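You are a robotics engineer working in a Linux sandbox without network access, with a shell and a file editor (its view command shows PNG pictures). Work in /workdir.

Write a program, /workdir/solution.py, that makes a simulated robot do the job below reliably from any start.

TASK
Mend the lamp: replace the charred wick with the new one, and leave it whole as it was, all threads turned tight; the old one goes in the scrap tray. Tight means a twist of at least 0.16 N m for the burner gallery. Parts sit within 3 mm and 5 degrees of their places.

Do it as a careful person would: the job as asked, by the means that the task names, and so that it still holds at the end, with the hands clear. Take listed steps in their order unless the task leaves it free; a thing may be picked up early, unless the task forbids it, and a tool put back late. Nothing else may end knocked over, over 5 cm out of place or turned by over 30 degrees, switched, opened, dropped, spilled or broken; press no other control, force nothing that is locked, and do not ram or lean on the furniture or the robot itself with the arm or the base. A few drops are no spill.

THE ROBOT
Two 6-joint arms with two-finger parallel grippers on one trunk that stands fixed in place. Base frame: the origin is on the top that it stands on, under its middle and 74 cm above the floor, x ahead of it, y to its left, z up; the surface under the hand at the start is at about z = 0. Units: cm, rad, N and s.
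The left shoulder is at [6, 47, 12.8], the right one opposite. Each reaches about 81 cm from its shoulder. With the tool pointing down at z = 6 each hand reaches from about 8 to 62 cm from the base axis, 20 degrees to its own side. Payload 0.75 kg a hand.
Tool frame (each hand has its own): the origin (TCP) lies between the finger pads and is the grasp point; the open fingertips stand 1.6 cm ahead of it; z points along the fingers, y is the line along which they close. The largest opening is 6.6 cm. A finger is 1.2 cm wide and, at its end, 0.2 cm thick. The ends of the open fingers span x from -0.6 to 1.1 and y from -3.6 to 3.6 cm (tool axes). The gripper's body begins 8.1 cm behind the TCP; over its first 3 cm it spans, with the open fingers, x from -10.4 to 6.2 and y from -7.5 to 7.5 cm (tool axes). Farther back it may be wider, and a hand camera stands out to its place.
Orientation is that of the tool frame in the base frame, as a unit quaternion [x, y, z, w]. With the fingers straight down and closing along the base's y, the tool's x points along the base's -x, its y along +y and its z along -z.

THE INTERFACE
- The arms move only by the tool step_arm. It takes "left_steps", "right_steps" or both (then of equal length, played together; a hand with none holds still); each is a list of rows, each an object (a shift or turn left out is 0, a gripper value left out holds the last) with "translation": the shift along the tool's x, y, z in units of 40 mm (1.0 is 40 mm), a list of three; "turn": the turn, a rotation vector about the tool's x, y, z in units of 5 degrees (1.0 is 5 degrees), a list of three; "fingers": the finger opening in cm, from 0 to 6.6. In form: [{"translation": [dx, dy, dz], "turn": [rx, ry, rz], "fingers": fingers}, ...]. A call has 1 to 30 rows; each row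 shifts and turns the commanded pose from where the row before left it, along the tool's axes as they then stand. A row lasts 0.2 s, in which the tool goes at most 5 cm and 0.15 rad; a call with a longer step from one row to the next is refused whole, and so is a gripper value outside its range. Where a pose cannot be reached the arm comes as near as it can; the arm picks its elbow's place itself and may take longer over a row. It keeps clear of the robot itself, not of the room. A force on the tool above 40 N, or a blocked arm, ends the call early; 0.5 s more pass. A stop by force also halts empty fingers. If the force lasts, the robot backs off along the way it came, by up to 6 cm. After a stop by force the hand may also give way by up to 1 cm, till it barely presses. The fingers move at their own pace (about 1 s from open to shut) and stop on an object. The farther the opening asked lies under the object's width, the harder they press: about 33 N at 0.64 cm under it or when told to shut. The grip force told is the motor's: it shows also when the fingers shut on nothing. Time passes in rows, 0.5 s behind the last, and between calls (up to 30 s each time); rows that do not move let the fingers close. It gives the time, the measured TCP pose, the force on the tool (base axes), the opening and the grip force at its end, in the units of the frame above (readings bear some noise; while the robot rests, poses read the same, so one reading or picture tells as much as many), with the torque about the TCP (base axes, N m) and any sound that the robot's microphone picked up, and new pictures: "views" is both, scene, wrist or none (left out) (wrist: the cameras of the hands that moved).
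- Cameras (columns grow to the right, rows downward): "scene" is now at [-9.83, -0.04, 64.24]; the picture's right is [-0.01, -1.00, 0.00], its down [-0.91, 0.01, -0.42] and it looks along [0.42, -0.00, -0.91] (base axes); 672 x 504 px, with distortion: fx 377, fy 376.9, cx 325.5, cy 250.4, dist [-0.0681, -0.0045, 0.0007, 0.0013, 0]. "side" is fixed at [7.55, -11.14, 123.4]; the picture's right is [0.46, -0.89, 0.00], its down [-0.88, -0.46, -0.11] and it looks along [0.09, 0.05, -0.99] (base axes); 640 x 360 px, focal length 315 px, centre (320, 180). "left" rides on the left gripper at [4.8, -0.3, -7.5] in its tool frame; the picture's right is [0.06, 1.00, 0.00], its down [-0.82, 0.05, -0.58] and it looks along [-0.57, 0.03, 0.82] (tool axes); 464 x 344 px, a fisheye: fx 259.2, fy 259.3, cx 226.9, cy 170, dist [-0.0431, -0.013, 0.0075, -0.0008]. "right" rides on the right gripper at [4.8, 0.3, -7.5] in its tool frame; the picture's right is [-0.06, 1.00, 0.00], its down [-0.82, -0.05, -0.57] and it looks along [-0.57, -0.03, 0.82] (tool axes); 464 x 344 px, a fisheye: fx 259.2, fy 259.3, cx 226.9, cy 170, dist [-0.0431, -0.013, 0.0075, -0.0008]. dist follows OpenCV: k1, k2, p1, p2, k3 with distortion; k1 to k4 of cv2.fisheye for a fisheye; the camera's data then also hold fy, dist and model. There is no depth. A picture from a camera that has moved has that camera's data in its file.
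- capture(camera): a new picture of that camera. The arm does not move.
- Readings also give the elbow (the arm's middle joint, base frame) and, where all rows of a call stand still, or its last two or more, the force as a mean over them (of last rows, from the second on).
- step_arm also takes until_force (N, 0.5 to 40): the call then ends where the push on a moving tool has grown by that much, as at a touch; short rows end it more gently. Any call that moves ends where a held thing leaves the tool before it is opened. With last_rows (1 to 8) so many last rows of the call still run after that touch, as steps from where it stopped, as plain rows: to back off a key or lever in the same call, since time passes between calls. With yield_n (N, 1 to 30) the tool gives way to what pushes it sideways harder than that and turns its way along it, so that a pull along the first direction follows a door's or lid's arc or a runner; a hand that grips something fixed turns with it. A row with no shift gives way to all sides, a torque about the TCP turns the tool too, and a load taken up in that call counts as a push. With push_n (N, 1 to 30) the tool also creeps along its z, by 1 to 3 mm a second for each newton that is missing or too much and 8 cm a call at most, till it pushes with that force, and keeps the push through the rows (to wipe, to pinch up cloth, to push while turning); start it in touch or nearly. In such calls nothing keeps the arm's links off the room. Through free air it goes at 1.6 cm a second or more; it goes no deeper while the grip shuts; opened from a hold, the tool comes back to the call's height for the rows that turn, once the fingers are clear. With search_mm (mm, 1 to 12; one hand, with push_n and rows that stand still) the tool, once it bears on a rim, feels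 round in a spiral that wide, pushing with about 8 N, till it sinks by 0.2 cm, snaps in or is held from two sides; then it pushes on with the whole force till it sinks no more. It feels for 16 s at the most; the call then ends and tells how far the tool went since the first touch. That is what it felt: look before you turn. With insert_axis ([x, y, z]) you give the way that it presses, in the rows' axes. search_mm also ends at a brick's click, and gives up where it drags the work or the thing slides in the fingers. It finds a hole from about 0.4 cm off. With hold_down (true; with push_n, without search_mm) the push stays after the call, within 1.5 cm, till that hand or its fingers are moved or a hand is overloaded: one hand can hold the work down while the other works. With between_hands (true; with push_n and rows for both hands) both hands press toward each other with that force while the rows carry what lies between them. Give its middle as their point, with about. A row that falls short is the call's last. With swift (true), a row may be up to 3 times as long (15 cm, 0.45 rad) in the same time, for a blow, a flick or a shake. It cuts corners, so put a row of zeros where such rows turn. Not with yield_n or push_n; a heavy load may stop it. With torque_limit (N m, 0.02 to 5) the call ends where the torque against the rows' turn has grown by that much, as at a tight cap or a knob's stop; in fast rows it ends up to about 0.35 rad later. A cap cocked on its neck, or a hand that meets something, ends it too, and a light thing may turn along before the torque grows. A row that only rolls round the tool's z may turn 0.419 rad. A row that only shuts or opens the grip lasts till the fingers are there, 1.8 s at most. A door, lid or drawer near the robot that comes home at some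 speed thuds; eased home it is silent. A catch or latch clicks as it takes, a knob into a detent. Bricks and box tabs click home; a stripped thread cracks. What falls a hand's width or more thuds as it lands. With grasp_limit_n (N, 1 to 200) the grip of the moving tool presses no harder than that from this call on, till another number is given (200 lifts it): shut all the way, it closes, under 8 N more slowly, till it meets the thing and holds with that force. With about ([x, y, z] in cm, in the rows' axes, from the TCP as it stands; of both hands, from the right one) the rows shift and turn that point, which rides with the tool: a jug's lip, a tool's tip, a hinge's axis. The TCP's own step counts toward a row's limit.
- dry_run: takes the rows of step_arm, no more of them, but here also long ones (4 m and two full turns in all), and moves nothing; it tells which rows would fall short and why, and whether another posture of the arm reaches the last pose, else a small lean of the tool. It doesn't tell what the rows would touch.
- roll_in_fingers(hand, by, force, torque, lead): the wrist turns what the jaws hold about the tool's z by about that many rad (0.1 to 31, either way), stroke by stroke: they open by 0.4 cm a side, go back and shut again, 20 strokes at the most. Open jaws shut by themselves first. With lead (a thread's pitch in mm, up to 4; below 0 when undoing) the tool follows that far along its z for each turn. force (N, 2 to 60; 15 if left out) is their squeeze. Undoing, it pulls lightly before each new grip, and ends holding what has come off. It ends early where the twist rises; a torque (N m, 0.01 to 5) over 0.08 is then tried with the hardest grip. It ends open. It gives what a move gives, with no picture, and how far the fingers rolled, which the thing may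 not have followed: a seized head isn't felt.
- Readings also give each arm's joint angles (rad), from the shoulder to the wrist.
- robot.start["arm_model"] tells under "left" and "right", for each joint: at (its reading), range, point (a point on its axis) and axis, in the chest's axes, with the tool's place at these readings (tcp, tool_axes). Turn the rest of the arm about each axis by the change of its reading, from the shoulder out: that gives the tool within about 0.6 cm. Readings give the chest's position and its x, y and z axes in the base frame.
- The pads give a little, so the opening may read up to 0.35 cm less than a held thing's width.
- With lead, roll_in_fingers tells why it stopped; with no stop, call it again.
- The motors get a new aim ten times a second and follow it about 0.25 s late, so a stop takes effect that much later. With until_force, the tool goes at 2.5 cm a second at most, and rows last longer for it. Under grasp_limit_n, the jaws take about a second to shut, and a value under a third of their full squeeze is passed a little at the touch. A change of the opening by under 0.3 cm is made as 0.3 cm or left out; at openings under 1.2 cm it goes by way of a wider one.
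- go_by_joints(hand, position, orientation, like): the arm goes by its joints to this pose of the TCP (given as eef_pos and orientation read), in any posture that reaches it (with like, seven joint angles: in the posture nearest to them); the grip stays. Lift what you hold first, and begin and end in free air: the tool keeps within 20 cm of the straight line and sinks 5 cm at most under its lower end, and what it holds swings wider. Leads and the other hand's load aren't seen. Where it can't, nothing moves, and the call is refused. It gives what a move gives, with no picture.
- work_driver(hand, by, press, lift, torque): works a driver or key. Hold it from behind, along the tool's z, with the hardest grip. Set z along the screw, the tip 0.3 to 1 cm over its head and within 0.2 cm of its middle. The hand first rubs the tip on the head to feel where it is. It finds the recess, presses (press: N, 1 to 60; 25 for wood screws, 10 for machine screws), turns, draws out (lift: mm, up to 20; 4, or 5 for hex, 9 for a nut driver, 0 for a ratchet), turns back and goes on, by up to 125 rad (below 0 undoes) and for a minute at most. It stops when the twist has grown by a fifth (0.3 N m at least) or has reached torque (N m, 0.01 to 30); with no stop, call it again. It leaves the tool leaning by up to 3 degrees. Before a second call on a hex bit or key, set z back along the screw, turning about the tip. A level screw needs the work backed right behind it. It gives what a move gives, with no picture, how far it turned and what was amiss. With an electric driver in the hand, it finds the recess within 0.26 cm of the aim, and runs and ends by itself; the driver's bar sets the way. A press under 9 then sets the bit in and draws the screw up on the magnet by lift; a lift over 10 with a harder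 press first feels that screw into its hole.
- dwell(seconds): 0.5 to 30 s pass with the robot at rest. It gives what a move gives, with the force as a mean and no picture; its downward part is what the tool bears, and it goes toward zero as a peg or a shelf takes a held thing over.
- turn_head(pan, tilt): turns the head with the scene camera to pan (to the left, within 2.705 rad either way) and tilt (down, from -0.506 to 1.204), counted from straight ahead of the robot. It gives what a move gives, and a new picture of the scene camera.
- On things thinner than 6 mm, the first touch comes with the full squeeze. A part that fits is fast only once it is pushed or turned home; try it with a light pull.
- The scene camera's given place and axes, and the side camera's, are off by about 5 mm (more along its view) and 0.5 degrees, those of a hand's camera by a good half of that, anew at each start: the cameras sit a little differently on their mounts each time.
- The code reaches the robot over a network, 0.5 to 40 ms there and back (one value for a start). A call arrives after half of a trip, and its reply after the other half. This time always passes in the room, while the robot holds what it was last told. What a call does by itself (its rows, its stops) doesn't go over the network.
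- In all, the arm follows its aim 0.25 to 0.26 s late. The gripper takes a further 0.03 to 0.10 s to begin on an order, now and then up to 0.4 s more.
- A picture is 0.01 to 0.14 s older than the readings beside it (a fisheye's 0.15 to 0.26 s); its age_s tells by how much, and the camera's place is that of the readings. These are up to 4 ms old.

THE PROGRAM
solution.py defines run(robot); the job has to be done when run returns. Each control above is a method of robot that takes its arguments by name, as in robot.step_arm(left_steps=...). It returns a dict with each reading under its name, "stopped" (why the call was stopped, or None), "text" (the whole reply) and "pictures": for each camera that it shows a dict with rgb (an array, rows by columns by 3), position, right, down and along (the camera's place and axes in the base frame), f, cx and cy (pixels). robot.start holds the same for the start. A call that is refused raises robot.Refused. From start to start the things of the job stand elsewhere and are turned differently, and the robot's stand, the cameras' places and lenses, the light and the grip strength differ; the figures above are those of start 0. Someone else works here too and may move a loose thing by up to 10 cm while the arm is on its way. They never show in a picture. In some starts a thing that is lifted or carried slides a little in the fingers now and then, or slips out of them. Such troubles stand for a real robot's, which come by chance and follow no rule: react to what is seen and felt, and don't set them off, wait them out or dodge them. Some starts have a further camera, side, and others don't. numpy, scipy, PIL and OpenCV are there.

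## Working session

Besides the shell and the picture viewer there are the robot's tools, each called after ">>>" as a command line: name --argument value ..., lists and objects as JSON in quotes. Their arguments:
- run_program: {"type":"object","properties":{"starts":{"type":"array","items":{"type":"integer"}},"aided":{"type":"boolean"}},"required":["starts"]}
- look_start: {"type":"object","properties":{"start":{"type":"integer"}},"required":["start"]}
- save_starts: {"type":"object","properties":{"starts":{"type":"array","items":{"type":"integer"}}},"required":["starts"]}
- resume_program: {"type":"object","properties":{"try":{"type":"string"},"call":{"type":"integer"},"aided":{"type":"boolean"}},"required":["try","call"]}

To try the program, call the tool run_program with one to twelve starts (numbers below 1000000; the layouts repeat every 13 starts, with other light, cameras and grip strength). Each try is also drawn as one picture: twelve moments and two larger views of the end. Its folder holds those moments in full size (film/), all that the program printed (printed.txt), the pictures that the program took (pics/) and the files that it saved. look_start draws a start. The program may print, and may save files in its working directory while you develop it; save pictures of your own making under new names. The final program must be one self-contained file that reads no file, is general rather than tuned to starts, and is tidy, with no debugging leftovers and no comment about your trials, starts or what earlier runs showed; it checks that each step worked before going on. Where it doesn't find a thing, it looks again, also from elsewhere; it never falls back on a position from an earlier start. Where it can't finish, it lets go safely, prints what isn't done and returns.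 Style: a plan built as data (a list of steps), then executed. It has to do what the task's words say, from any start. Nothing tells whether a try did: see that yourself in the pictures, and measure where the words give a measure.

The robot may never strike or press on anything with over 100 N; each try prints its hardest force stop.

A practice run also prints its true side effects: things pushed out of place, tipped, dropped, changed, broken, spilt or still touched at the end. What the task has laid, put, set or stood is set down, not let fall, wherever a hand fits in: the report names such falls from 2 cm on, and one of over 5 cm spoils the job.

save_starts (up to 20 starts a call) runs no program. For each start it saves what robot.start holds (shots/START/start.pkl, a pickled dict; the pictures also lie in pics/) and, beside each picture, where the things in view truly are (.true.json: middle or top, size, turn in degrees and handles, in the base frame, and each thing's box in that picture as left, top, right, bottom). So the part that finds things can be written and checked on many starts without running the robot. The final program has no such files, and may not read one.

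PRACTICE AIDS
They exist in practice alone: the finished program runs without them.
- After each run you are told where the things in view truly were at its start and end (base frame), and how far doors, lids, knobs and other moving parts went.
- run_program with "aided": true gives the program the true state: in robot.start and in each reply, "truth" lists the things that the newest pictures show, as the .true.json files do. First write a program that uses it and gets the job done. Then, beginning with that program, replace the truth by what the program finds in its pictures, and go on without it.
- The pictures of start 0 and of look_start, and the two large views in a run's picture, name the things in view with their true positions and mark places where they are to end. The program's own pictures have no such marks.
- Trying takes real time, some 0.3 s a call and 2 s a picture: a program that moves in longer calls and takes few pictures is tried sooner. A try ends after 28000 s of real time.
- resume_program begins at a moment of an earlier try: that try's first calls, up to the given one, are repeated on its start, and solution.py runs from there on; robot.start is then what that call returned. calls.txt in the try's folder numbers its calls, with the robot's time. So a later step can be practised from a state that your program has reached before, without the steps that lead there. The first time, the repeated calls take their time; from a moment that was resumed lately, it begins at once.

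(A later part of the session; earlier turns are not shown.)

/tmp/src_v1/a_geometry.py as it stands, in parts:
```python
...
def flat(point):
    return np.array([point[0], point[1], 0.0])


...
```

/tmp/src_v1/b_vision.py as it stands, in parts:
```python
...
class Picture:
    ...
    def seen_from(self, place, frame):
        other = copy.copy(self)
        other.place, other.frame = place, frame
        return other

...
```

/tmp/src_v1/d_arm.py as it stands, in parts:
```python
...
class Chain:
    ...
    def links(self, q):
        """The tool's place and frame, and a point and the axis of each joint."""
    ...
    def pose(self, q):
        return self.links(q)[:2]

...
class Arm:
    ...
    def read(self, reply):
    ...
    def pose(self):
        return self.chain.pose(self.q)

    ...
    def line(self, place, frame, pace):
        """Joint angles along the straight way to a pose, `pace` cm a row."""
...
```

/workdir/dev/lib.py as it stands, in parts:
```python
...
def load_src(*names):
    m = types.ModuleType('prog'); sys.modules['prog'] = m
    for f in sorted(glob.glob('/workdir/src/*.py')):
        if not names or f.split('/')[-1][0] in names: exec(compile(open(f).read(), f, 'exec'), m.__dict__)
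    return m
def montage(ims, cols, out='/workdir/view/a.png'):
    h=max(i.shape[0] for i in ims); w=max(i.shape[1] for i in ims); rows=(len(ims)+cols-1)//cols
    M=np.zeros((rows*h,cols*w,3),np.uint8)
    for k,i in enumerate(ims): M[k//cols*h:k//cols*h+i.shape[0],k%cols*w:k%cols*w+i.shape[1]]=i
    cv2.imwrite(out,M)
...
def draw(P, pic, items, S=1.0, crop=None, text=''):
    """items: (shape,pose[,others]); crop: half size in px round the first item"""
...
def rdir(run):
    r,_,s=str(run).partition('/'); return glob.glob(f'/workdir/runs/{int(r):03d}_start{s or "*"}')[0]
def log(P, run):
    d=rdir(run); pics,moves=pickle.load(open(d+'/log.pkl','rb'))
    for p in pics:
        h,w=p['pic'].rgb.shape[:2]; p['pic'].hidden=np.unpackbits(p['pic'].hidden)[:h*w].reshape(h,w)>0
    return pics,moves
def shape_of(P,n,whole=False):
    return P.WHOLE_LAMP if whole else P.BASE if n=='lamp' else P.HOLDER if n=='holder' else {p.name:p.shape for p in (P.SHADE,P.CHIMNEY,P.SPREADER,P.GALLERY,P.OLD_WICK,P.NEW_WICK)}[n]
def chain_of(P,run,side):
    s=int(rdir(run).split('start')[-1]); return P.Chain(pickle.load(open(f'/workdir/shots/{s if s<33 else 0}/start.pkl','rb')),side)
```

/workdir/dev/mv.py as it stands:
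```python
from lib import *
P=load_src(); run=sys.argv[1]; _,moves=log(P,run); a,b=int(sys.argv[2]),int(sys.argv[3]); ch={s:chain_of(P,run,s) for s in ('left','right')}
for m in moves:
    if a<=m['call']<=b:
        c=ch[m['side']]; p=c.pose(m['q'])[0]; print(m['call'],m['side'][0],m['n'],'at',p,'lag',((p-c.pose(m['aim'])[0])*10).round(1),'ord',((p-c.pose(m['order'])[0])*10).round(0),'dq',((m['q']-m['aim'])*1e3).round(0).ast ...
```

```bash
cd /workdir/dev; grep -n "== 13" -A14 /workdir/runs/036_start2/printed.txt | cut -c1-200; grep -n "== 5" -A10 /workdir/runs/036_start2/printed.txt | cut -c1-200; python mv.py 36/1 125 163 | cut -c1-200
```

```text
181:== 13 at call 635 t=1090.1 cpu=31: press the flame spreader in
182-     [637] right travel [ 33.27 -34.25   9.57] z [ 0.23  0.11 -0.97] q [ 23. -15. 132.   5.  45.   3.] err [ 0.38 -0.02  0.59]
183-     sight2.0 #47 flame spreader: at [ 34.74 -33.67   1.84] moved [ 0.2  -0.01 -0.01] tilt [-1.03 -0.45] n=88 share=0.79 | err [-0.76 -0.57  0.14] true tilt 0
184-     right jaws (0, 200) -> 3.42 F [5.3  0.73 0.2 ]
185-     sight1.0 #48 flame spreader: at [ 35.04 -33.55   3.85] moved [ 0.37  0.24 -0.54] tilt [ 2.3  -2.56] n=89 share=0.90 | err [-0.36 -0.35 -0.35] true tilt 3
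186-     [647] right travel [ 17.35 -10.14  19.7 ] z [ 0.13  0.25 -0.96] q [ 74.  -6. 104.   0.  64.   6.] err [-0.26 -0.15 -0.42]
187-     sight1.0 #49 flame spreader: at [17.28 -9.98 16.78] moved [-0.   -0.02  0.03] tilt [0.06 0.79] n=95 share=0.97 | err [-0.22 -0.18 -0.02] true tilt 0
188-     fit #49 lamp: at [17.51 -9.79  6.97] moved [0.06 0.01 0.06] tilt [0.41 0.27] n=341 share=0.95 | err [-0.29 -0.19 -0.03] true tilt 0
189-     [664] right feel (-1.9000000000000015, 0.6) {} past -0.10 off [-0.38  0.21  0.  ] mm F [-0.67 -0.32 13.2 ] w 3.42
190-     [674] t=1151.2 step_arm stopped=None heard=snap
191-     right jaws (6.6,) -> 6.58 F [0.96 4.09 0.62]
192-     fit #50 lamp: at [17.54 -9.81  7.1 ] moved [ 0.03 -0.02  0.12] tilt [0.47 0.34] n=402 share=0.94 | err [-0.26 -0.31  0.1 ] true tilt 0
193-     sight1.0 #50 flame spreader: at [17.6  -9.76 13.89] moved [ 0.01  0.01 -0.05] tilt [-0.13  0.62] n=95 share=0.90 | err [-0.2  -0.26 -0.01] true tilt 0
194-  the flame spreader sits 0.5 mm and 0.7 degrees from its place
195-== 14 at call 680 t=1159.2 cpu=33: let go of the lamp's foot
73:== 5 at call 112 t=233.7 cpu=19: hold the lamp's foot
74-     [116] left travel [22.98  0.55  5.65] z [-0.4  -0.75 -0.53] q [ 51.  26. 108. -97. -52.  59.] err [ 0.51 -0.12 -0.01]
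75-     fit #18 lamp: at [18.3  -8.51  7.19] moved [0.44 0.6  0.2 ] tilt [-0.09  0.53] n=337 share=0.73 | err [0.3  0.29 0.19] true tilt 0
76-     left jaws (0,) -> 0.0 F [-5.47  6.7   2.18]
77-     [127] left feel (-0.6, 0.8) {} past 0.13 off [ 0.73 -0.23  0.  ] mm F [0.61 3.4  8.83] w 0.0
78-== 6 at call 128 t=270.6 cpu=20: pull the flame spreader out
79-     [129] right travel [ 17.54 -10.39  21.57] z [ 0.07  0.24 -0.97] q [ 71.  -6. 100.   5.  70.   3.] err [-0.1  -0.12 -0.02]
80-     fit #19 lamp: at [17.79 -9.15  6.98] moved [-0.07 -0.05 -0.02] tilt [0.38 0.39] n=405 share=0.96 | err [-0.21 -0.35 -0.02] true tilt 0
81-     sight0.5 #19 flame spreader: at [17.85 -9.08 13.74] moved [ 0.02  0.03 -0.09] tilt [-0.02  0.88] n=92 share=0.84 | err [-0.15 -0.28 -0.16] true tilt 0
82-     right jaws (0, 200) -> 3.4 F [-0.07  0.13  0.17]
83-     [142] t=290.1 step_arm stopped=None heard=pop
125 l 1 at [15.77 -0.98  4.17] lag [-0.6 -0.1  1.2] ord [ 3.  2. -3.] dq [ 0 -3  2 -9 -3  4] F [-1.  -2.1  3. ] T [-0.13 -0.09  0.02]
126 l 1 at [15.9  -1.02  4.02] lag [ 0.6 -0.5  2.2] ord [ 2.  6. -7.] dq [ 0 -5 -2  4  5  6] F [-1.8  7.3  3.2] T [ 0.03 -0.05 -0.06]
127 l 1 at [15.89 -1.    3.58] lag [ 0.5 -0.3  0.3] ord [ 3.  1. -3.] dq [ 0 -1 -3  3  7  8] F [-0.1 -0.2  4. ] T [0.16 0.17 0.08]
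128 l 1 at [15.89 -0.98  3.42] lag [ 0.5 -0.1  1.2] ord [ 3.  2. -2.] dq [ 0 -4 -1  6  7  5] F [ 0.5 -1.7  4.1] T [ 0.14  0.12 -0.01]
129 l 1 at [15.94 -1.01  3.26] lag [ 1.  -0.4  2.1] ord [ 4.  1. -1.] dq [ 0 -4 -1  6  1  4] F [ 1.1 -1.5  5.4] T [ 0.15  0.12 -0.02]
130 l 1 at [15.98 -1.07  3.31] lag [ 1.3 -1.   5.1] ord [ 3.  4. -1.] dq [ 0 -8  0 11 -6 -5] F [-1.1  8.5  9.4] T [0.26 0.12 0.02]
131 l 1 at [15.98 -1.06  3.31] lag [ 1.9 -3.9 10. ] ord [ 5. -2.  7.] dq [ -1 -15  -7   7  -4  -4] F [-1.1 -0.4  8.8] T [0.13 0.02 0.04]
132 r 25 at [15.62 -7.86 22.19] lag [-1.7 -0.9  3.6] ord [ 3.  1. -8.] dq [  4 -16  10  -1 -12   8] F [3.  8.5 2.3] T [-0.01  0.01 -0.1 ]
134 r 4 at [16.09 -6.85 18.8 ] lag [ 0.3 -0.1  3.3] ord [-1.  0. -0.] dq [ 1 -6 -3 -4  2  5] F [-1.   0.6  3.3] T [-0.15  0.   -0.12]
135 r 1 at [16.04 -6.97 18.55] lag [-0.2 -1.3  0.8] ord [ 1. -1. -1.] dq [ 1 -5  3 -3  2  1] F [-0.3  0.1  2.4] T [ 0.11 -0.05 -0.1 ]
136 r 1 at [15.94 -6.84 18.55] lag [-1.2 -0.   0.8] ord [-1. -4. -5.] dq [ 2 -1 -2  3  4  3] F [-2.7 -7.4 -2.5] T [-0.04 -0.04 -0.05]
137 r 6 at [16.3  -6.25 16.15] lag [ 0.8 -0.3  0.9] ord [-1. -0. -0.] dq [-4 -2  0  5  1  1] F [-0.8  0.8  3.7] T [-0.13  0.05 -0.06]
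138 r 1 at [16.27 -6.2  16.11] lag [0.5 0.2 0.5] ord [ 2. -2. -2.] dq [ 1 -1  0 -5 -2  2] F [ 0.3 -3.1  1.1] T [0.   0.01 0.07]
141 r 1 at [16.26 -6.22 16.12] lag [-0.  -0.2 -2.3] ord [  0.  -3. -14.] dq [ 0  3  4  0 -4  0] F [ -0.5  -3.  -13.4] T [ 0.49 -0.04 -0.05]
142 r 1 at [16.24 -6.26 16.13] lag [-0.2 -0.6 -4.7] ord [  0.  -3. -17.] dq [ 1  5  9 -1 -8  1] F [ -0.2  -1.  -14.3] T [ 0.31 -0.09 -0.05]
143 r 1 at [16.22 -6.35 16.14] lag [-0.4 -1.5 -7.1] ord [  0.  -4. -19.] dq [ 0  8 12  0 -7  2] F [ -1.   -2.9 -17.3] T [ 0.43 -0.13 -0.08]
144 r 1 at [16.19 -6.59 16.12] lag [-0.7 -4.  -9.8] ord [ -0.  -6. -22.] dq [ 0  8 19 -2 -3  1] F [ -1.   -4.3 -18. ] T [ 0.33 -0.06 -0.04]
145 r 1 at [16.15 -6.75 16.12] lag [ -1.1  -5.6 -12.3] ord [ -1.  -8. -25.] dq [ 0 10 23 -1  1  2] F [ -1.7  -7.2 -19.8] T [ 0.34 -0.14 -0.05]
146 r 1 at [16.12 -6.89 16.14] lag [ -1.4  -7.  -14.6] ord [ -1.  -9. -27.] dq [-1 11 28 -1  2  1] F [ -2.8  -9.  -21.9] T [ 0.31 -0.12 -0.06]
147 r 1 at [16.12 -6.94 16.25] lag [ -1.4  -7.5 -16. ] ord [ -1. -10. -28.] dq [-1 14 28 -1  5  1] F [ -2.5  -8.6 -21.1] T [ 0.15 -0.05 -0.02]
148 r 1 at [16.11 -6.92 16.46] lag [ -1.5  -7.3 -16.4] ord [ -1.  -9. -29.] dq [-1 15 28  0  6  0] F [ -2.6  -9.2 -21.2] T [ 0.15 -0.05 -0.05]
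149 r 1 at [16.12 -6.89 16.62] lag [ -1.4  -7.  -17.3] ord [ -1.  -9. -30.] dq [-1 17 29  0  3  0] F [ -2.3  -8.8 -21.4] T [ 0.23 -0.07 -0.08]
150 r 1 at [16.12 -6.89 16.8 ] lag [ -1.4  -7.  -18. ] ord [ -1.  -9. -30.] dq [-1 18 29  0  4  1] F [ -1.9  -7.4 -21.9] T [ 0.2  -0.03 -0.02]
151 r 3 at [16.19 -6.66 16.61] lag [ -0.7  -4.7 -10.4] ord [ -1.  -7. -23.] dq [ 0 13 12 -2 12  2] F [  0.4  -0.1 -13.1] T [-0.19  0.06  0.06]
152 r 3 at [16.22 -6.56 16.63] lag [ -0.4  -3.7 -10.2] ord [ -1.  -9. -28.] dq [ 0 12 14 -3  4  2] F [ -0.   -1.9 -16.8] T [-0.19  0.09  0.04]
153 r 3 at [16.2  -6.49 16.67] lag [-0.6 -3.  -9.8] ord [ -1.  -9. -31.] dq [ 0 12 14  0  0  0] F [  0.1   0.3 -17.9] T [-0.23 -0.12  0.  ]
154 r 3 at [16.25 -6.37 16.78] lag [-0.1 -1.8 -8.7] ord [ -1.  -8. -32.] dq [-1 13  9  0  1 -1] F [  0.3  -2.4 -20. ] T [-0.21  0.08  0.03]
155 r 2 at [16.25 -6.37 16.81] lag [-0.1 -1.8 -8.4] ord [ -1.  -8. -34.] dq [-1 12 10  1 -2 -1] F [  0.7   0.9 -19.8] T [-0.15  0.08  0.09]
156 r 5 at [16.28 -6.22 18.09] lag [  0.2  -0.4 -11.1] ord [ -0.  -6. -39.] dq [ 0 19  9 -2 -4  2] F [  1.8   4.5 -22.7] T [ 0.34 -0.05  0.07]
157 r 3 at [16.28 -6.17 18.39] lag [ 0.2  0.1 -8.1] ord [  0.  -6. -38.] dq [ 1 16  3 -3  0  3] F [  2.6   4.  -23.2] T [ 0.33 -0.02  0.16]
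158 r 2 at [16.21 -6.12 18.57] lag [-0.5  0.6 -6.3] ord [ -2.  -5. -38.] dq [ 1 14  0  2  1  1] F [  1.2   5.2 -21.6] T [ 0.18 -0.1   0.09]
159 r 2 at [16.19 -6.2  18.71] lag [-0.7 -0.2 -4.9] ord [  0.  -4. -35.] dq [ 0 10  1  4  3  2] F [  3.3  10.9 -17.4] T [0.04 0.02 0.03]
160 r 1 at [16.19 -6.21 18.82] lag [-0.7 -0.3 -3.8] ord [ -1.  -6. -38.] dq [0 8 1 4 3 1] F [  1.2   5.3 -21.1] T [ 0.06  0.02 -0.01]
```

```bash
cd /workdir/dev; cat > k2.py <<'E'
from lib import *
P=load_src()
rowsA=[];rowsB=[]
for s in range(1,13):
    run=f'36/{s}'
    _,moves=log(P,run)
    c=chain_of(P,run,'right')
    for m in moves:
        if m['side']!='right' or abs(m['F'][2])<14: continue
        tcp,tool,pts,ax=c.links(m['q']); J=np.c_[np.cross(ax,(tcp-pts)/100),ax]
        rowsA.append(m['q']-m['order']); rowsB.append(J@np.r_[m['F'],m['T']])
A=np.array(rowsA);B=np.array(rowsB); print(len(A))
import matplotlib; matplotlib.use('Agg'); import matplotlib.pyplot as plt
fig,axs=plt.subplots(2,3,figsize=(13,8))
for j in range(6):
    axs.flat[j].plot(A[:,j]*1e3,B[:,j],'.'); axs.flat[j].grid(); axs.flat[j].set_title(str(j))
    X=np.c_[A[:,j],np.ones(len(A))]; k=np.linalg.lstsq(X,B[:,j],rcond=None)[0]; print(j,k,(B[:,j]-X@k).std())
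plt.savefig('/workdir/view/a.png',dpi=80)
E
python k2.py
```

```text
168Traceback (most recent call last):
  File "/workdir/dev/k2.py", line 13, in <module>
    import matplotlib; matplotlib.use('Agg'); import matplotlib.pyplot as plt
    ^^^^^^^^^^^^^^^^^
ModuleNotFoundError: No module named 'matplotlib'
```

```bash
cd /workdir/dev; cat >> lib.py <<'E'
def plot(series, cols=3, size=330, out='/workdir/view/a.png'):
    """series: list of (title, [(x,y),...])"""
    ims=[]; cs=[(255,255,255),(0,200,255),(255,120,0),(0,255,0),(255,0,255),(0,0,255),(255,255,0)]
    for t,sets in series:
        im=np.zeros((size,size,3),np.uint8); X=np.concatenate([s[0] for s in sets]); Y=np.concatenate([s[1] for s in sets])
        x0,x1,y0,y1=X.min(),X.max()+1e-9,Y.min(),Y.max()+1e-9
        f=lambda x,y:(int(20+(x-x0)/(x1-x0)*(size-40)),int(size-20-(y-y0)/(y1-y0)*(size-50)))
        cv2.line(im,f(0,y0),f(0,y1),(90,90,90)); cv2.line(im,f(x0,0),f(x1,0),(90,90,90))
        for k,(x,y) in enumerate(sets):
            for a,b in zip(x,y): cv2.circle(im,f(a,b),2,cs[k%7],-1)
        cv2.putText(im,f"{t} x {x0:.3g}..{x1:.3g} y {y0:.3g}..{y1:.3g}",(3,14),0,.42,(0,255,255),1,cv2.LINE_AA); ims.append(im)
    montage(ims,cols,out)
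E
python - <<'E'
import re
s=open('/workdir/dev/k2.py').read()
s=s[:s.index('import matplotlib')]+'''
for j in range(6):
    X=np.c_[A[:,j],np.ones(len(A))]; k=np.linalg.lstsq(X,B[:,j],rcond=None)[0]; print(j,k,(B[:,j]-X@k).std())
plot([(str(j),[(A[:,j]*1e3,B[:,j])]) for j in range(6)])
'''
open('/workdir/dev/k2.py','w').write(s)
E
python k2.py
```

```text
168
0 [10.86  0.04] 0.2504283892267926
1 [242.49  -0.62] 2.3448079668812905
2 [225.7   -0.85] 1.80636570226274
3 [1.26 0.03] 0.15021320032951216
4 [-30.24   0.97] 0.8576753183880282
5 [ 1.84 -0.01] 0.07793996176006986
```

View /workdir/view/a.png

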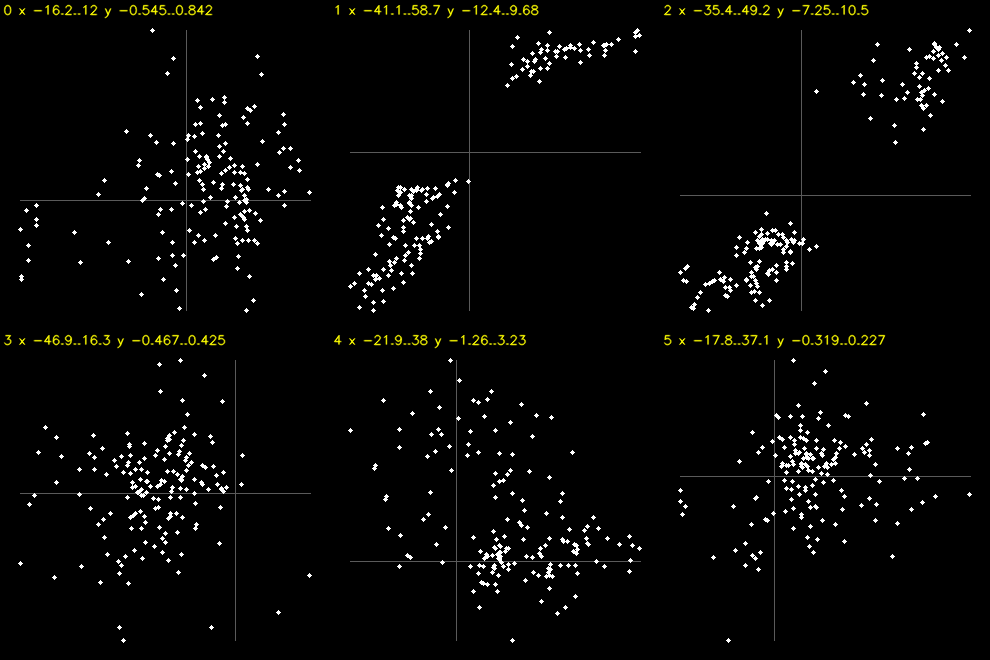

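```bash
cd /workdir/dev; cat > k3.py <<'E'
from lib import *
P=load_src(); run=sys.argv[1]; _,moves=log(P,run); a,b=int(sys.argv[2]),int(sys.argv[3]); ch={s:chain_of(P,run,s) for s in ('left','right')}
for m in moves:
    if a<=m['call']<=b:
        c=ch[m['side']]; tcp,tool,pts,ax=c.links(m['q']); J=np.c_[np.cross(ax,(tcp-pts)/100),ax]
        print(m['call'],m['side'][0],tcp,'q-ord',((m['q']-m['order'])*1e3).round(1),'tau',(J@np.r_[m['F'],m['T']]).round(2),'F',m['F'].round(1),'T',m['T'])
print(J.round(3))
E
python k3.py 36/2 660 674; grep -n "== 13" -A14 /workdir/runs/036_start6/printed.txt | grep feel;  grep -n "== 13" -A14 /workdir/runs/036_start11/printed.txt | grep feel
```

```text
660 r [16.93 -9.77 17.6 ] q-ord [-3.3 -7.   1.  -3.5 15.2 -2.8] tau [-0.14 -1.65 -1.63  0.12 -0.24  0.14] F [0.2 0.4 4.6] T [-0.09  0.13 -0.11]
661 r [16.92 -9.78 17.33] q-ord [ 1.1 -7.4  2.1 -2.6 14.4 -7.6] tau [ 0.41 -1.48 -1.65  0.16 -0.32  0.04] F [-0.9  1.4  4.3] T [-0.16 -0.03 -0.06]
662 r [16.93 -9.78 17.07] q-ord [  1.1  -8.9   4.8  -2.6  10.3 -10.6] tau [ 0.12 -2.61 -3.16 -0.09 -0.71 -0.14] F [0.8 2.6 7.8] T [-0.29  0.    0.12]
663 r [16.93 -9.78 17.06] q-ord [  1.5 -11.7  -0.1  -3.   16.5  -8.3] tau [ 0.27 -3.7  -3.64  0.19 -0.51  0.  ] F [-0.3  1.2 10.5] T [-0.3   0.15  0.02]
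664 r [16.93 -9.78 17.05] q-ord [  1.8 -17.8   0.1  -4.   15.2 -13.2] tau [ 0.32 -4.8  -4.21 -0.03 -0.4  -0.14] F [-0.7 -0.3 13.2] T [-0.36 -0.03  0.11]
665 r [16.93 -9.79 17.05] q-ord [  0.9 -15.7  -0.8  -6.9  17.8  -3.1] tau [ 0.26 -4.74 -4.18  0.07 -0.39  0.03] F [-0.9 -0.2 13.1] T [-0.38  0.   -0.06]
666 r [16.93 -9.78 17.04] q-ord [  0.1 -19.3  -2.4  -4.8  19.   -6.5] tau [ 0.3  -5.46 -4.3   0.09 -0.18  0.03] F [-1.6 -1.9 14.7] T [-0.37 -0.02 -0.07]
667 r [16.93 -9.75 17.03] q-ord [ -3.5 -22.6  -4.3  -2.5  19.6  -4.3] tau [ 0.32 -5.89 -4.51  0.01 -0.13 -0.09] F [-1.5 -2.6 15.8] T [-0.38 -0.02  0.06]
668 r [16.93 -9.71 16.98] q-ord [  1.4 -26.   -4.4  -2.   17.3 -11.5] tau [ 0.46 -6.64 -4.69  0.02  0.13 -0.16] F [-2.1 -4.2 17.8] T [-0.47  0.01  0.13]
669 r [16.91 -9.65 16.93] q-ord [  3.5 -27.5  -7.2  -5.   18.4  -3.4] tau [ 0.24 -7.23 -4.88  0.16  0.26 -0.04] F [-2.  -5.4 19.2] T [-0.43  0.22  0.08]
670 r [16.92 -9.65 16.92] q-ord [  6.6 -32.3  -7.1  -6.4  17.6  -5.4] tau [ 0.46 -7.97 -5.37  0.08  0.08 -0.17] F [-2.5 -6.1 20.4] T [-0.25  0.05  0.18]
671 r [16.93 -9.63 16.88] q-ord [  7.3 -34.9  -9.1  -5.3  19.1  -3. ] tau [ 0.62 -9.21 -6.62  0.18 -0.12 -0.18] F [-2.8 -5.6 24. ] T [-0.36  0.14  0.21]
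672 r [16.94 -9.61 16.89] q-ord [  6.8 -38.  -12.2  -6.6  22.3   3.9] tau [ 0.71 -9.52 -6.13  0.38  0.32  0.06] F [-4.4 -7.8 24.6] T [-0.38  0.12 -0.06]
673 r [16.97 -9.58 16.8 ] q-ord [  6.2 -39.7 -13.4  -7.1  22.2  -3.4] tau [  0.44 -10.28  -6.63   0.09   0.32  -0.16] F [-3.3 -8.8 26.5] T [-0.42  0.11  0.17]
674 r [16.96 -9.51 16.62] q-ord [  1.8 -41.1 -11.2  -2.9  15.8  -4. ] tau [  0.18 -10.52  -6.99   0.29   0.06   0.09] F [-3.  -8.5 26.9] T [-0.25  0.26 -0.02]
[[-0.38  0.11  0.    0.    0.    1.  ]
 [ 0.01  0.04 -0.39 -0.96  0.29  0.  ]
 [-0.08 -0.26 -0.36 -0.96  0.29 -0.  ]
 [-0.15  0.05  0.    0.28  0.92 -0.27]
 [-0.06 -0.18 -0.07 -0.96  0.29  0.01]
 [ 0.   -0.   -0.    0.09  0.35 -0.93]]
188-     [625] right feel (-1.9000000000000015, 0.6) {} past -0.13 off [-0.07 -0.01  0.  ] mm F [-0.3  -2.29  8.71] w 3.23
192-     [637] right feel (-1.9000000000000015, 0.6) {} past -0.10 off [ 0.5   0.65 -0.  ] mm F [-0.66  0.33 12.29] w 3.2
```

```bash
cd /workdir/dev; cat > k4.py <<'E'
from lib import *
import re
P=load_src()
for s in sys.argv[1:]:
    run=f'36/{s}'; _,moves=log(P,run); c=chain_of(P,run,'right'); txt=open(rdir(run)+'/printed.txt').read()
    by={m['call']:m for m in moves}
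    for n,args,past in re.findall(r'\[(\d+)\] right feel \((.*?)\) .*? past (\S+)',txt):
        if args.startswith('-9'): continue
        n=int(n); seq=[]; k=n
        while k in by and by[k]['n']==1 and len(seq)<13: seq.append(by[k]); k-=1
        seq=seq[::-1]
        print(s,seq[0]['step'][-12:],past,' '.join(f"{m['F'][2]:.0f}/{(c.pose(m['q'])[0]-c.pose(m['aim'])[0])[2]*10:.0f}" for m in seq))
E
python k4.py 1 2 4 5 8 9 10 12
```

```text
1 he shade off 0.26 -1/-1 -1/2 2/1 2/1 2/3 3/2 1/3 3/2 5/4
1  chimney off -0.51 -4/-6 -2/-1 -1/0 -1/-1 1/2 1/2 1/4
2 he shade off 0.45 -1/2 1/1 2/1 3/0 3/1 3/1 2/-1 3/2 6/4
2  chimney off 0.26 3/-0 3/2 4/1 4/1 4/1 4/1 4/1 5/3 8/6
2 spreader out 0.42 4/1 2/-1 4/0 4/1 4/1 5/1 4/0 5/1 8/2 13/5
2 allery aside 0.49 3/1 4/1 4/0 4/-0 4/-0 4/-0 4/-0 3/0 8/2 19/4 29/6
2 e scrap tray 1.51 4/0 5/0 4/0 4/0 5/0 7/1 15/2 17/4 17/4 18/3 16/4 18/4 18/4
2 the new wick -0.13 4/1 6/1 5/1 4/1 2/1 3/0 5/1 6/1 5/1 5/1 5/2 6/2 11/4
2 r gallery on 0.18 3/-0 4/-0 1/0 4/-0 3/0 4/1 3/0 3/1 4/-0 4/0 4/1 10/2 13/4
2  spreader in -0.10 -1/-0 4/1 4/2 4/1 4/1 4/1 4/1 4/2 5/1 4/1 8/1 10/3 13/6
2 e chimney on -0.02 4/-0 4/-1 4/-0 4/-0 4/0 4/0 4/1 3/1 4/-2 2/1 4/0 8/3 10/5
2 the shade on 0.05 3/-0 3/-0 3/-1 3/-1 3/-2 3/1 3/-0 3/0 4/0 3/-1 6/1 9/3 11/5
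4 he shade off -0.29 -0/-3 -1/-0 1/2 1/3 1/1 1/2 2/4
4  chimney off 0.13 3/2 2/-1 3/0 2/-2 2/1 4/0 8/3 12/5
4 spreader out -0.00 1/-0 3/0 4/0 4/-0 3/-0 4/1 17/2 19/5
4 allery aside 0.21 3/-0 2/-3 -1/-1 2/-1 -1/-0 2/-1 5/1 6/3 11/6
4 e scrap tray 0.10 4/1 4/1 4/1 4/1 4/1 4/1 7/2 13/4
4 the new wick -0.15 4/3 4/1 4/3 4/0 1/-0 4/2 4/2 5/3 4/3 4/2 4/3 6/3 11/6
4 r gallery on 0.13 1/0 2/2 3/1 3/1 4/2 3/2 3/2 3/2 3/2 4/2 3/1 5/2 10/4
4  spreader in -0.08 4/1 4/1 4/-0 3/-0 2/-1 3/-1 3/-1 1/-2 -0/-1 3/0 3/-1 4/2 8/4
4 e chimney on -0.05 6/0 4/-0 6/-0 5/-0 3/-1 5/-0 5/-0 5/-0 4/-0 5/1 4/2 5/3 11/5
4 the shade on 0.05 3/-1 3/0 3/1 3/1 3/1 1/-2 2/1 3/-0 3/1 3/0 4/1 5/3 9/5
5 he shade off 0.17 -2/-1 2/1 3/1 3/1 -1/0 3/0 -1/0 4/2 4/5
5  chimney off 0.10 4/0 3/1 3/0 4/-0 4/-0 3/1 6/2 8/4
5 spreader out 0.13 0/-0 3/1 4/-1 4/0 4/-0 4/-1 1/0 5/2 12/5
5 allery aside 0.22 2/1 2/0 0/1 2/-0 3/1 3/1 3/1 4/1 8/4
5 e scrap tray 1.12 3/0 4/0 4/0 4/-0 7/1 14/3 16/5 16/5 15/6 15/6 15/5 16/5 23/8
5 the new wick -1.04 3/-1 3/0 3/1 4/1 3/-1 4/1 7/2 7/4 4/2 4/2 2/1 4/3 7/5
5 the new wick -0.08 4/1 4/-0 5/0 5/1 4/-0 4/1 4/0 4/-1 0/0 4/-0 2/1 10/2 12/5
5 r gallery on 0.10 2/2 3/3 3/4 3/4 3/2 3/2 3/1 -0/1 1/2 1/2 3/2 3/3 5/5
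5  spreader in -1.30 2/-4 2/-1 -4/-1 1/-3 3/-1 3/-0 3/2 4/2 4/2 4/2 6/3 11/5
5  spreader in -1.30 3/0 2/0 3/-0 3/0 4/0 4/1 3/-1 3/-1 3/1 7/2 11/4
5  spreader in -0.07 3/-0 2/1 3/2 3/-0 3/-1 2/0 7/-0 4/0 2/1 4/-0 4/0 8/2 11/5
5 e chimney on -0.08 6/-0 6/0 6/0 5/-0 5/-0 5/1 5/1 5/1 5/0 4/-3 3/0 5/2 6/5
5 the shade on 0.03 -3/1 3/-0 3/2 3/-1 -1/2 3/0 2/-3 -4/-1 2/2 3/-1 1/3 8/4 9/6
8 he shade off 0.11 3/0 1/-1 -1/0 2/3 3/1 1/-1 2/1 4/4
8  chimney off 0.22 3/-0 2/2 3/-0 2/1 3/0 3/0 3/1 9/4
8 spreader out 0.12 4/-1 4/-0 3/-1 4/-0 4/-1 6/1 16/3 19/5
9 he shade off 0.23 1/1 1/-0 1/-0 1/2 2/1 3/0 -1/2 2/2 4/3 4/5
9  chimney off -0.15 3/-2 2/-0 3/-1 3/-0 3/-0 8/2 12/5
9 spreader out 0.05 4/0 2/-0 2/-1 4/-0 3/0 13/2 20/4
9 allery aside 0.22 1/-0 3/0 0/-0 3/1 2/0 3/1 3/0 7/1 12/3 19/5
9 e scrap tray 0.08 4/0 4/-0 3/-0 4/0 3/-0 4/1 8/2 13/4
9 the new wick -0.10 4/1 6/1 4/-1 4/-1 2/-1 2/-2 1/-0 2/-1 2/-0 4/-0 4/0 10/2 11/5
9 r gallery on -2.04 3/-0 1/-1 2/-0 2/1 3/1 3/2 3/2 3/-0 2/2 3/2 3/0 6/2 6/4
9 r gallery on 0.14 0/0 3/-2 -2/-0 3/0 3/0 2/-1 -3/1 3/1 2/1 1/1 1/1 5/2 10/5
9  spreader in -0.08 2/2 4/2 4/1 4/1 2/-0 3/1 6/1 4/0 4/1 2/-1 3/1 10/3 11/6
9 e chimney on -0.04 2/-1 1/-0 4/1 4/0 4/-1 4/-1 2/2 3/-2 -5/0 3/-1 6/1 7/3 10/6
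9 the shade on 0.09 3/-2 2/-2 1/-4 -4/-2 2/-2 3/-1 2/-5 -0/-2 1/-2 -0/0 7/1 8/3 8/6
10 he shade off 0.27 -3/0 1/-1 3/0 3/-0 3/-1 1/2 4/1 5/3 8/6
10  chimney off -0.19 1/1 3/-1 3/1 4/-0 7/1 9/4
10 spreader out 0.31 4/-1 5/-0 5/-0 5/1 4/0 5/0 4/0 4/0 15/2 14/4
10 allery aside 0.23 3/1 3/1 3/1 2/-0 2/0 3/0 4/-1 4/1 12/3 18/5
10 e scrap tray 1.55 4/1 4/-0 4/-0 4/0 9/1 16/3 16/3 16/3 16/3 15/4 16/4 16/5 30/6
10 the new wick -0.06 3/2 5/0 4/1 5/0 5/1 4/-0 5/0 4/1 4/0 5/1 5/0 7/1 11/4
10 r gallery on 0.11 1/1 4/1 4/1 3/0 3/1 3/1 4/1 3/1 3/1 3/1 3/2 6/2 12/4
10  spreader in -0.12 4/-2 -2/0 4/-0 4/0 4/-1 3/1 3/-1 1/-1 3/-2 5/1 6/0 11/3 13/5
10 e chimney on -0.10 4/-0 4/2 4/0 3/1 3/3 4/2 4/2 4/-0 4/-0 4/1 4/1 7/3 9/6
10 the shade on -0.00 3/1 3/-0 4/1 3/1 3/0 2/-0 4/0 3/-0 3/-0 4/-0 3/1 8/3 10/5
12 he shade off 0.18 -1/0 1/2 3/2 3/3 3/3 3/2 0/2 4/4
12  chimney off -0.19 2/-2 -0/-4 0/-1 -1/-2 0/1 7/3 9/5
12 spreader out 0.17 3/1 4/-2 4/-1 4/-0 4/-0 4/-1 15/1 20/4
12 allery aside 0.21 -1/0 2/2 2/1 3/1 3/1 3/1 3/0 7/2 10/5
12 e scrap tray -0.08 3/-1 4/0 4/0 4/0 4/0 8/2 14/4
12 the new wick -2.38 -5/1 3/-0 4/0 3/-0 3/-1 3/0 3/2 3/-0 4/1 3/-0 4/2 5/2 8/4
12 the new wick -0.10 2/1 4/-1 -3/2 2/-1 -3/1 4/-0 4/1 4/1 3/1 4/1 4/1 9/3 11/5
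12 r gallery on -2.02 -2/0 2/0 3/1 1/-0 3/1 3/1 3/-1 3/-2 -3/1 3/-1 6/1 6/3 7/5
12 r gallery on -0.32 3/-1 2/0 3/-2 1/1 -0/-2 0/1 3/2 2/1 3/0 2/0 2/1 3/2 2/4
12  spreader in -0.10 2/-0 3/0 2/0 3/1 3/-0 3/-0 3/1 5/1 4/1 4/2 4/-0 9/2 9/4
12 e chimney on -0.02 6/-1 5/0 5/1 5/-0 5/1 5/1 5/-0 4/2 5/2 4/1 4/1 5/2 6/4
12 the shade on 0.04 3/0 3/-0 3/1 3/0 3/2 3/2 3/2 3/2 3/1 3/1 4/1 7/2 9/4
```

```bash
cd /workdir/dev; for s in 1 2 3 4 5 6 7 8 9 10 11 12; do grep "flame spreader: at" /workdir/runs/036_start$s/printed.txt | sed "s/^ */$s /; s/flame spreader: at//; s/moved.*\] tilt/tilt/" | cut -c1-150; done | awk '{$1=$1};1' | head -90
```

```text
1 sight0.5 #19 [16.23 -7.54 14.42] tilt [-0.44 -0.24] n=70 share=0.61 | err [-0.87 -0.64 0.52] true tilt 0
1 sight1.0 #20 [16.07 -7.75 16.39] tilt [0.95 1.75] n=78 share=0.63 | err [-0.93 -0.75 -0.21] true tilt 2
2 sight0.5 #19 [17.85 -9.08 13.74] tilt [-0.02 0.88] n=92 share=0.84 | err [-0.15 -0.28 -0.16] true tilt 0
2 sight1.0 #20 [17.83 -8.89 16.75] tilt [1.61 3.18] n=57 share=0.61 | err [-0.17 -0.09 -0.25] true tilt 9
2 sight1.0 #21 [ 35.29 -33.52 5.68] tilt [5.43 1.9 ] n=86 share=0.96 | err [-0.31 -0.32 -0.42] true tilt 5
2 sight2.0 #22 [ 34.54 -33.64 1.85] tilt [-0.5 -0.94] n=80 share=0.73 | err [-0.96 -0.54 0.15] true tilt 0
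2 sight2.0 #47 [ 34.74 -33.67 1.84] tilt [-1.03 -0.45] n=88 share=0.79 | err [-0.76 -0.57 0.14] true tilt 0
2 sight1.0 #48 [ 35.04 -33.55 3.85] tilt [ 2.3 -2.56] n=89 share=0.90 | err [-0.36 -0.35 -0.35] true tilt 3
2 sight1.0 #49 [17.28 -9.98 16.78] tilt [0.06 0.79] n=95 share=0.97 | err [-0.22 -0.18 -0.02] true tilt 0
2 sight1.0 #50 [17.6 -9.76 13.89] tilt [-0.13 0.62] n=95 share=0.90 | err [-0.2 -0.26 -0.01] true tilt 0
3 sight0.5 #19 [19.63 -0.99 14.2 ] tilt [-0.82 -2.36] n=74 share=0.60 | err [ 0.53 -0.19 0.3 ] true tilt 0
3 sight1.0 #20 [19.8 -0.7 16.87] tilt [-0.27 0.47] n=92 share=0.98 | err [ 0.6 -0. -0.03] true tilt 0
3 sight1.0 #21 [ -3.13 -28.98 5.22] tilt [ 0.38 -1.59] n=97 share=1.00 | err [ 0.37 0.32 -0.08] true tilt 2
3 sight2.0 #22 [ -3.29 -28.6 0.78] tilt [0.06 0.24] n=66 share=0.63 | err [ 0.11 0.8 -0.92] true tilt 0
4 sight0.5 #19 [17.75 0.85 13.74] tilt [0.23 0.49] n=92 share=0.88 | err [ 0.05 -0.05 -0.16] true tilt 0
4 sight1.0 #20 [17.78 0.83 16.88] tilt [0.19 2.26] n=80 share=0.95 | err [ 0.08 -0.07 -0.02] true tilt 1
4 sight1.0 #21 [ -4.54 -28.17 5.21] tilt [ 0.72 -2.26] n=83 share=1.00 | err [-0.14 0.13 0.01] true tilt 2
4 sight2.0 #22 [ -4.76 -28.31 1.68] tilt [-0.13 -0.16] n=90 share=0.89 | err [-0.16 0.09 -0.02] true tilt 0
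4 sight2.0 #46 [ -4.79 -28.33 1.7 ] tilt [ 0.08 -0.13] n=91 share=0.90 | err [-0.19 0.07 0. ] true tilt 0
4 sight1.0 #47 [ -4.77 -28.28 4.03] tilt [0.04 0.16] n=85 share=1.00 | err [-0.17 0.02 0.03] true tilt 0
4 sight1.0 #48 [17.2 0.92 17.17] tilt [1.64 0.69] n=76 share=0.89 | err [-0. -0.08 -0.03] true tilt 1
4 sight1.0 #49 [17.73 0.58 16.96] tilt [0.04 0.09] n=80 share=0.94 | err [ 0.03 -0.12 -0.04] true tilt 1
4 sight1.0 #50 [17.75 0.6 13.78] tilt [0.46 0.35] n=87 share=0.87 | err [ 0.05 -0. -0.12] true tilt 0
5 sight0.5 #19 [16.17 3.1 13.8 ] tilt [0.43 0.29] n=94 share=0.82 | err [ 0.17 -0.2 -0.1 ] true tilt 0
5 sight1.0 #20 [16.23 3.04 17.07] tilt [0.09 0.54] n=88 share=0.96 | err [ 0.13 -0.26 0.07] true tilt 0
5 sight1.0 #21 [ 28.15 -12.24 5.43] tilt [-0.13 -0.72] n=92 share=0.97 | err [ 0.05 -0.24 -0.17] true tilt 1
5 sight2.0 #22 [ 28.18 -12.22 1.43] tilt [0.09 0.47] n=98 share=0.91 | err [ 0.08 -0.12 -0.27] true tilt 0
5 sight2.0 #47 [ 28.19 -12.29 1.47] tilt [0.13 0.94] n=91 share=0.84 | err [ 0.09 -0.19 -0.23] true tilt 0
5 sight1.0 #48 [ 28.23 -12.39 4.1 ] tilt [ 1.74 -1.42] n=85 share=0.92 | err [ 0.03 -0.19 -0.1 ] true tilt 2
5 sight1.0 #49 [16.06 2.91 16.96] tilt [0.82 0.93] n=93 share=0.98 | err [ 0.16 -0.19 0.06] true tilt 0
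5 sight1.0 #50 [16.34 2.95 17.26] tilt [-0.22 0.48] n=89 share=0.95 | err [ 0.14 -0.25 0.06] true tilt 1
5 sight1.0 #51 [16.19 2.89 17.32] tilt [ 0.4 -0.52] n=81 share=0.88 | err [ 0.19 -0.21 0.02] true tilt 1
5 sight1.0 #52 [16.24 2.9 13.8 ] tilt [0.13 0.31] n=95 share=0.89 | err [ 0.14 -0.1 -0.1 ] true tilt 0
6 sight0.5 #19 [15.7 -2.98 13.79] tilt [0.15 0.45] n=96 share=0.86 | err [-0.5 -0.08 -0.11] true tilt 0
6 sight1.0 #20 [15.76 -3.02 16.94] tilt [0.18 0.52] n=90 share=0.96 | err [-0.44 -0.12 -0.06] true tilt 1
6 sight1.0 #21 [ -3.71 -29.74 5.11] tilt [ 0.12 -1.49] n=96 share=1.00 | err [-0.41 -0.04 0.01] true tilt 1
6 sight2.0 #22 [ -4.12 -28.8 0.85] tilt [ 0. -0.25] n=72 share=0.71 | err [-0.72 0.5 -0.85] true tilt 0
6 sight2.0 #47 [ -4.14 -28.82 0.94] tilt [-0.08 0.07] n=80 share=0.73 | err [-0.74 0.48 -0.76] true tilt 0
6 sight1.0 #48 [ -3.98 -29.28 4.31] tilt [ 0.02 -0.25] n=90 share=1.00 | err [-0.48 -0.08 0.01] true tilt 0
6 sight1.0 #49 [15.09 -2.73 17.05] tilt [0.65 0.75] n=80 share=0.90 | err [-0.41 -0.13 -0.05] true tilt 0
6 sight1.0 #50 [15.77 -3.11 16.84] tilt [ 0.52 -0.02] n=89 share=0.98 | err [-0.43 -0.11 -0.06] true tilt 1
7 sight0.5 #19 [15.83 -9.5 13.85] tilt [-0.04 0.59] n=98 share=0.91 | err [-0.37 0.1 -0.05] true tilt 0
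7 sight1.0 #20 [ 15.5 -10.19 16.58] tilt [-0.22 2.76] n=59 share=0.60 | err [-0.6 -0.69 -0.22] true tilt 2
8 sight0.5 #19 [16.94 1.9 14.33] tilt [-0.11 -1.77] n=75 share=0.61 | err [-0.46 -0.6 0.43] true tilt 0
8 sight1.0 #20 [17.08 2.32 16.87] tilt [1.16 3.56] n=86 share=0.96 | err [-0.42 -0.18 -0.03] true tilt 3
8 sight1.0 #21 [ -5.49 -28.48 5.18] tilt [ 0.39 -2.35] n=91 share=0.99 | err [ 0.01 -0.38 -0.12] true tilt 2
8 sight2.0 #22 [ -5.76 -28.14 0.85] tilt [-0.14 -0.5 ] n=65 share=0.64 | err [-0.36 0.16 -0.85] true tilt 0
9 sight0.5 #19 [18.75 -0.78 13.66] tilt [0.14 0.33] n=95 share=0.86 | err [ 0.05 -0.08 -0.24] true tilt 0
9 sight1.0 #20 [18.75 -0.73 16.85] tilt [0.74 0.53] n=90 share=0.97 | err [-0.05 -0.13 -0.05] true tilt 0
9 sight1.0 #21 [ -3.33 -26.08 4.95] tilt [-0.42 -1.94] n=94 share=1.00 | err [-0.43 0.22 0.05] true tilt 2
9 sight2.0 #22 [ -3.87 -25.26 0.82] tilt [-0.21 -0.1 ] n=79 share=0.75 | err [-0.67 0.84 -0.88] true tilt 0
9 sight2.0 #47 [ -3.9 -25.37 0.91] tilt [-0.31 0.42] n=82 share=0.75 | err [-0.7 0.73 -0.79] true tilt 0
9 sight1.0 #48 [ -3.75 -25.91 4.28] tilt [-0.42 -0.09] n=90 share=0.99 | err [-0.35 0.09 -0.02] true tilt 0
9 sight1.0 #49 [18.3 -0.68 16.89] tilt [2.05 0.41] n=87 share=0.96 | err [-0. -0.18 -0.11] true tilt 2
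9 sight1.0 #50 [18.82 -0.93 13.73] tilt [0.03 0.46] n=105 share=0.92 | err [ 0.02 -0.13 -0.17] true tilt 0
10 sight0.5 #19 [14.68 -5.7 14.4 ] tilt [ 0.01 -0.84] n=71 share=0.58 | err [ 0.28 -0.2 0.5 ] true tilt 0
10 sight1.0 #20 [14.6 -5.63 17.02] tilt [0.77 2.5 ] n=69 share=0.63 | err [ 0.2 -0.03 0.12] true tilt 13
10 sight1.0 #21 [ 24.04 -35.77 5.21] tilt [2.77 0.07] n=56 share=0.58 | err [ 0.74 0.33 -0.29] true tilt 9
10 sight2.0 #22 [ 22.48 -36.52 1.7 ] tilt [-0.17 0.56] n=91 share=0.85 | err [0.48 0.18 0. ] true tilt 0
10 sight2.0 #49 [ 22.42 -36.48 1.73] tilt [ 0.04 -0.16] n=91 share=0.82 | err [0.42 0.22 0.03] true tilt 0
10 sight1.0 #50 [ 22.48 -36.44 4.11] tilt [1.23 0.83] n=87 share=0.91 | err [0.38 0.26 0.01] true tilt 0
10 sight1.0 #51 [14.55 -5.88 16. ] tilt [0.78 0.88] n=88 share=0.92 | err [ 0.35 0.32 -0.1 ] true tilt 1
10 sight1.0 #52 [14.78 -6.1 16.82] tilt [0.75 0.83] n=91 share=0.94 | err [ 0.38 0.3 -0.08] true tilt 0
10 sight1.0 #53 [14.75 -6.05 13.78] tilt [0.17 0.17] n=95 share=0.88 | err [ 0.35 0.35 -0.12] true tilt 0
11 sight0.5 #19 [ 16.41 -13.24 14.43] tilt [-0.23 -0.68] n=68 share=0.64 | err [ 0.01 -0.04 0.53] true tilt 0
11 sight1.0 #20 [ 16.64 -12.77 16.94] tilt [-0.09 0.55] n=80 share=0.92 | err [ 0.14 0.43 -0.06] true tilt 1
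11 sight1.0 #21 [ -2.88 -13.14 4.85] tilt [-0.32 -0.74] n=82 share=0.94 | err [ 0.22 0.36 -0.15] true tilt 1
11 sight2.0 #22 [ -3.09 -12.87 1.44] tilt [-0.04 0.09] n=93 share=0.87 | err [ 0.11 0.33 -0.26] true tilt 0
11 sight2.0 #48 [ -3.41 -12.33 0.71] tilt [-0.34 0.43] n=71 share=0.73 | err [-0.21 0.87 -0.99] true tilt 0
11 sight1.0 #49 [ -3.06 -13.11 3.93] tilt [0.28 0.65] n=81 share=1.00 | err [ 0.14 0.39 -0.17] true tilt 0
11 sight1.0 #50 [ 16.24 -13.04 17.46] tilt [ 0.45 -0.09] n=77 share=0.94 | err [ 0.14 0.46 -0.04] true tilt 1
11 sight1.0 #51 [ 16.6 -13.24 16.91] tilt [0.45 0.86] n=76 share=0.94 | err [ 0.2 0.46 -0.09] true tilt 0
12 sight0.5 #19 [18.76 0.75 13.84] tilt [0.21 0.62] n=94 share=0.85 | err [ 0.36 -0.35 -0.06] true tilt 0
12 sight1.0 #20 [18.67 0.65 17.07] tilt [0.4 0.66] n=92 share=0.95 | err [ 0.27 -0.35 0.07] true tilt 0
12 sight1.0 #21 [ 22.9 -35.81 5.21] tilt [-1.11 -1.88] n=94 share=0.95 | err [ 0.1 -0.31 -0.19] true tilt 3
12 sight2.0 #22 [ 23.15 -36.11 1.45] tilt [-0.42 0.48] n=97 share=0.84 | err [ 0.15 -0.31 -0.25] true tilt 0
12 sight2.0 #49 [ 23.16 -36.14 1.48] tilt [-0.25 0.94] n=102 share=0.90 | err [ 0.16 -0.34 -0.22] true tilt 0
12 sight1.0 #50 [ 23.15 -36.19 4.2 ] tilt [ 0.88 -0.4 ] n=91 share=0.95 | err [ 0.15 -0.29 -0.1 ] true tilt 1
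12 sight1.0 #51 [19.51 0.29 16.76] tilt [-0.27 1.18] n=92 share=0.97 | err [ 0.31 -0.31 0.06] true tilt 1
12 sight1.0 #52 [18.86 0.5 17.01] tilt [0.43 0.51] n=93 share=0.97 | err [ 0.26 -0.4 0.01] true tilt 1
12 sight1.0 #53 [18.87 0.54 13.84] tilt [-0.07 0.44] n=102 share=0.92 | err [ 0.27 -0.26 -0.06] true tilt 0
```

```bash
cd /workdir/dev; cat > crop.py <<'E'
from lib import *
P=load_src(); ims=[]
S=float(sys.argv[1]); half=int(sys.argv[2]); name=sys.argv[3]
for a in sys.argv[4:]:
    run,i=a.rsplit(':',1); pics,_=log(P,run); p=pics[int(i)]; pic=p['pic']; last={}
    for n,whole,s,place,frame in p['fits']: last[n]=(shape_of(P,n,whole),s); pic=pic.seen_from(place,frame)
    k=next(n for n in last if name in n); sh,s=last[k]
    ims.append(draw(P,pic,[(sh,s,[o for m,o in last.items() if m!=k])],S,half,a))
montage(ims,3 if S*half*2<470 else 2)
E
python crop.py 2.6 80 spreader 36/6:22 36/9:22 36/11:48 36/10:19 36/3:19 36/4:22
```

```text
(no output)
```

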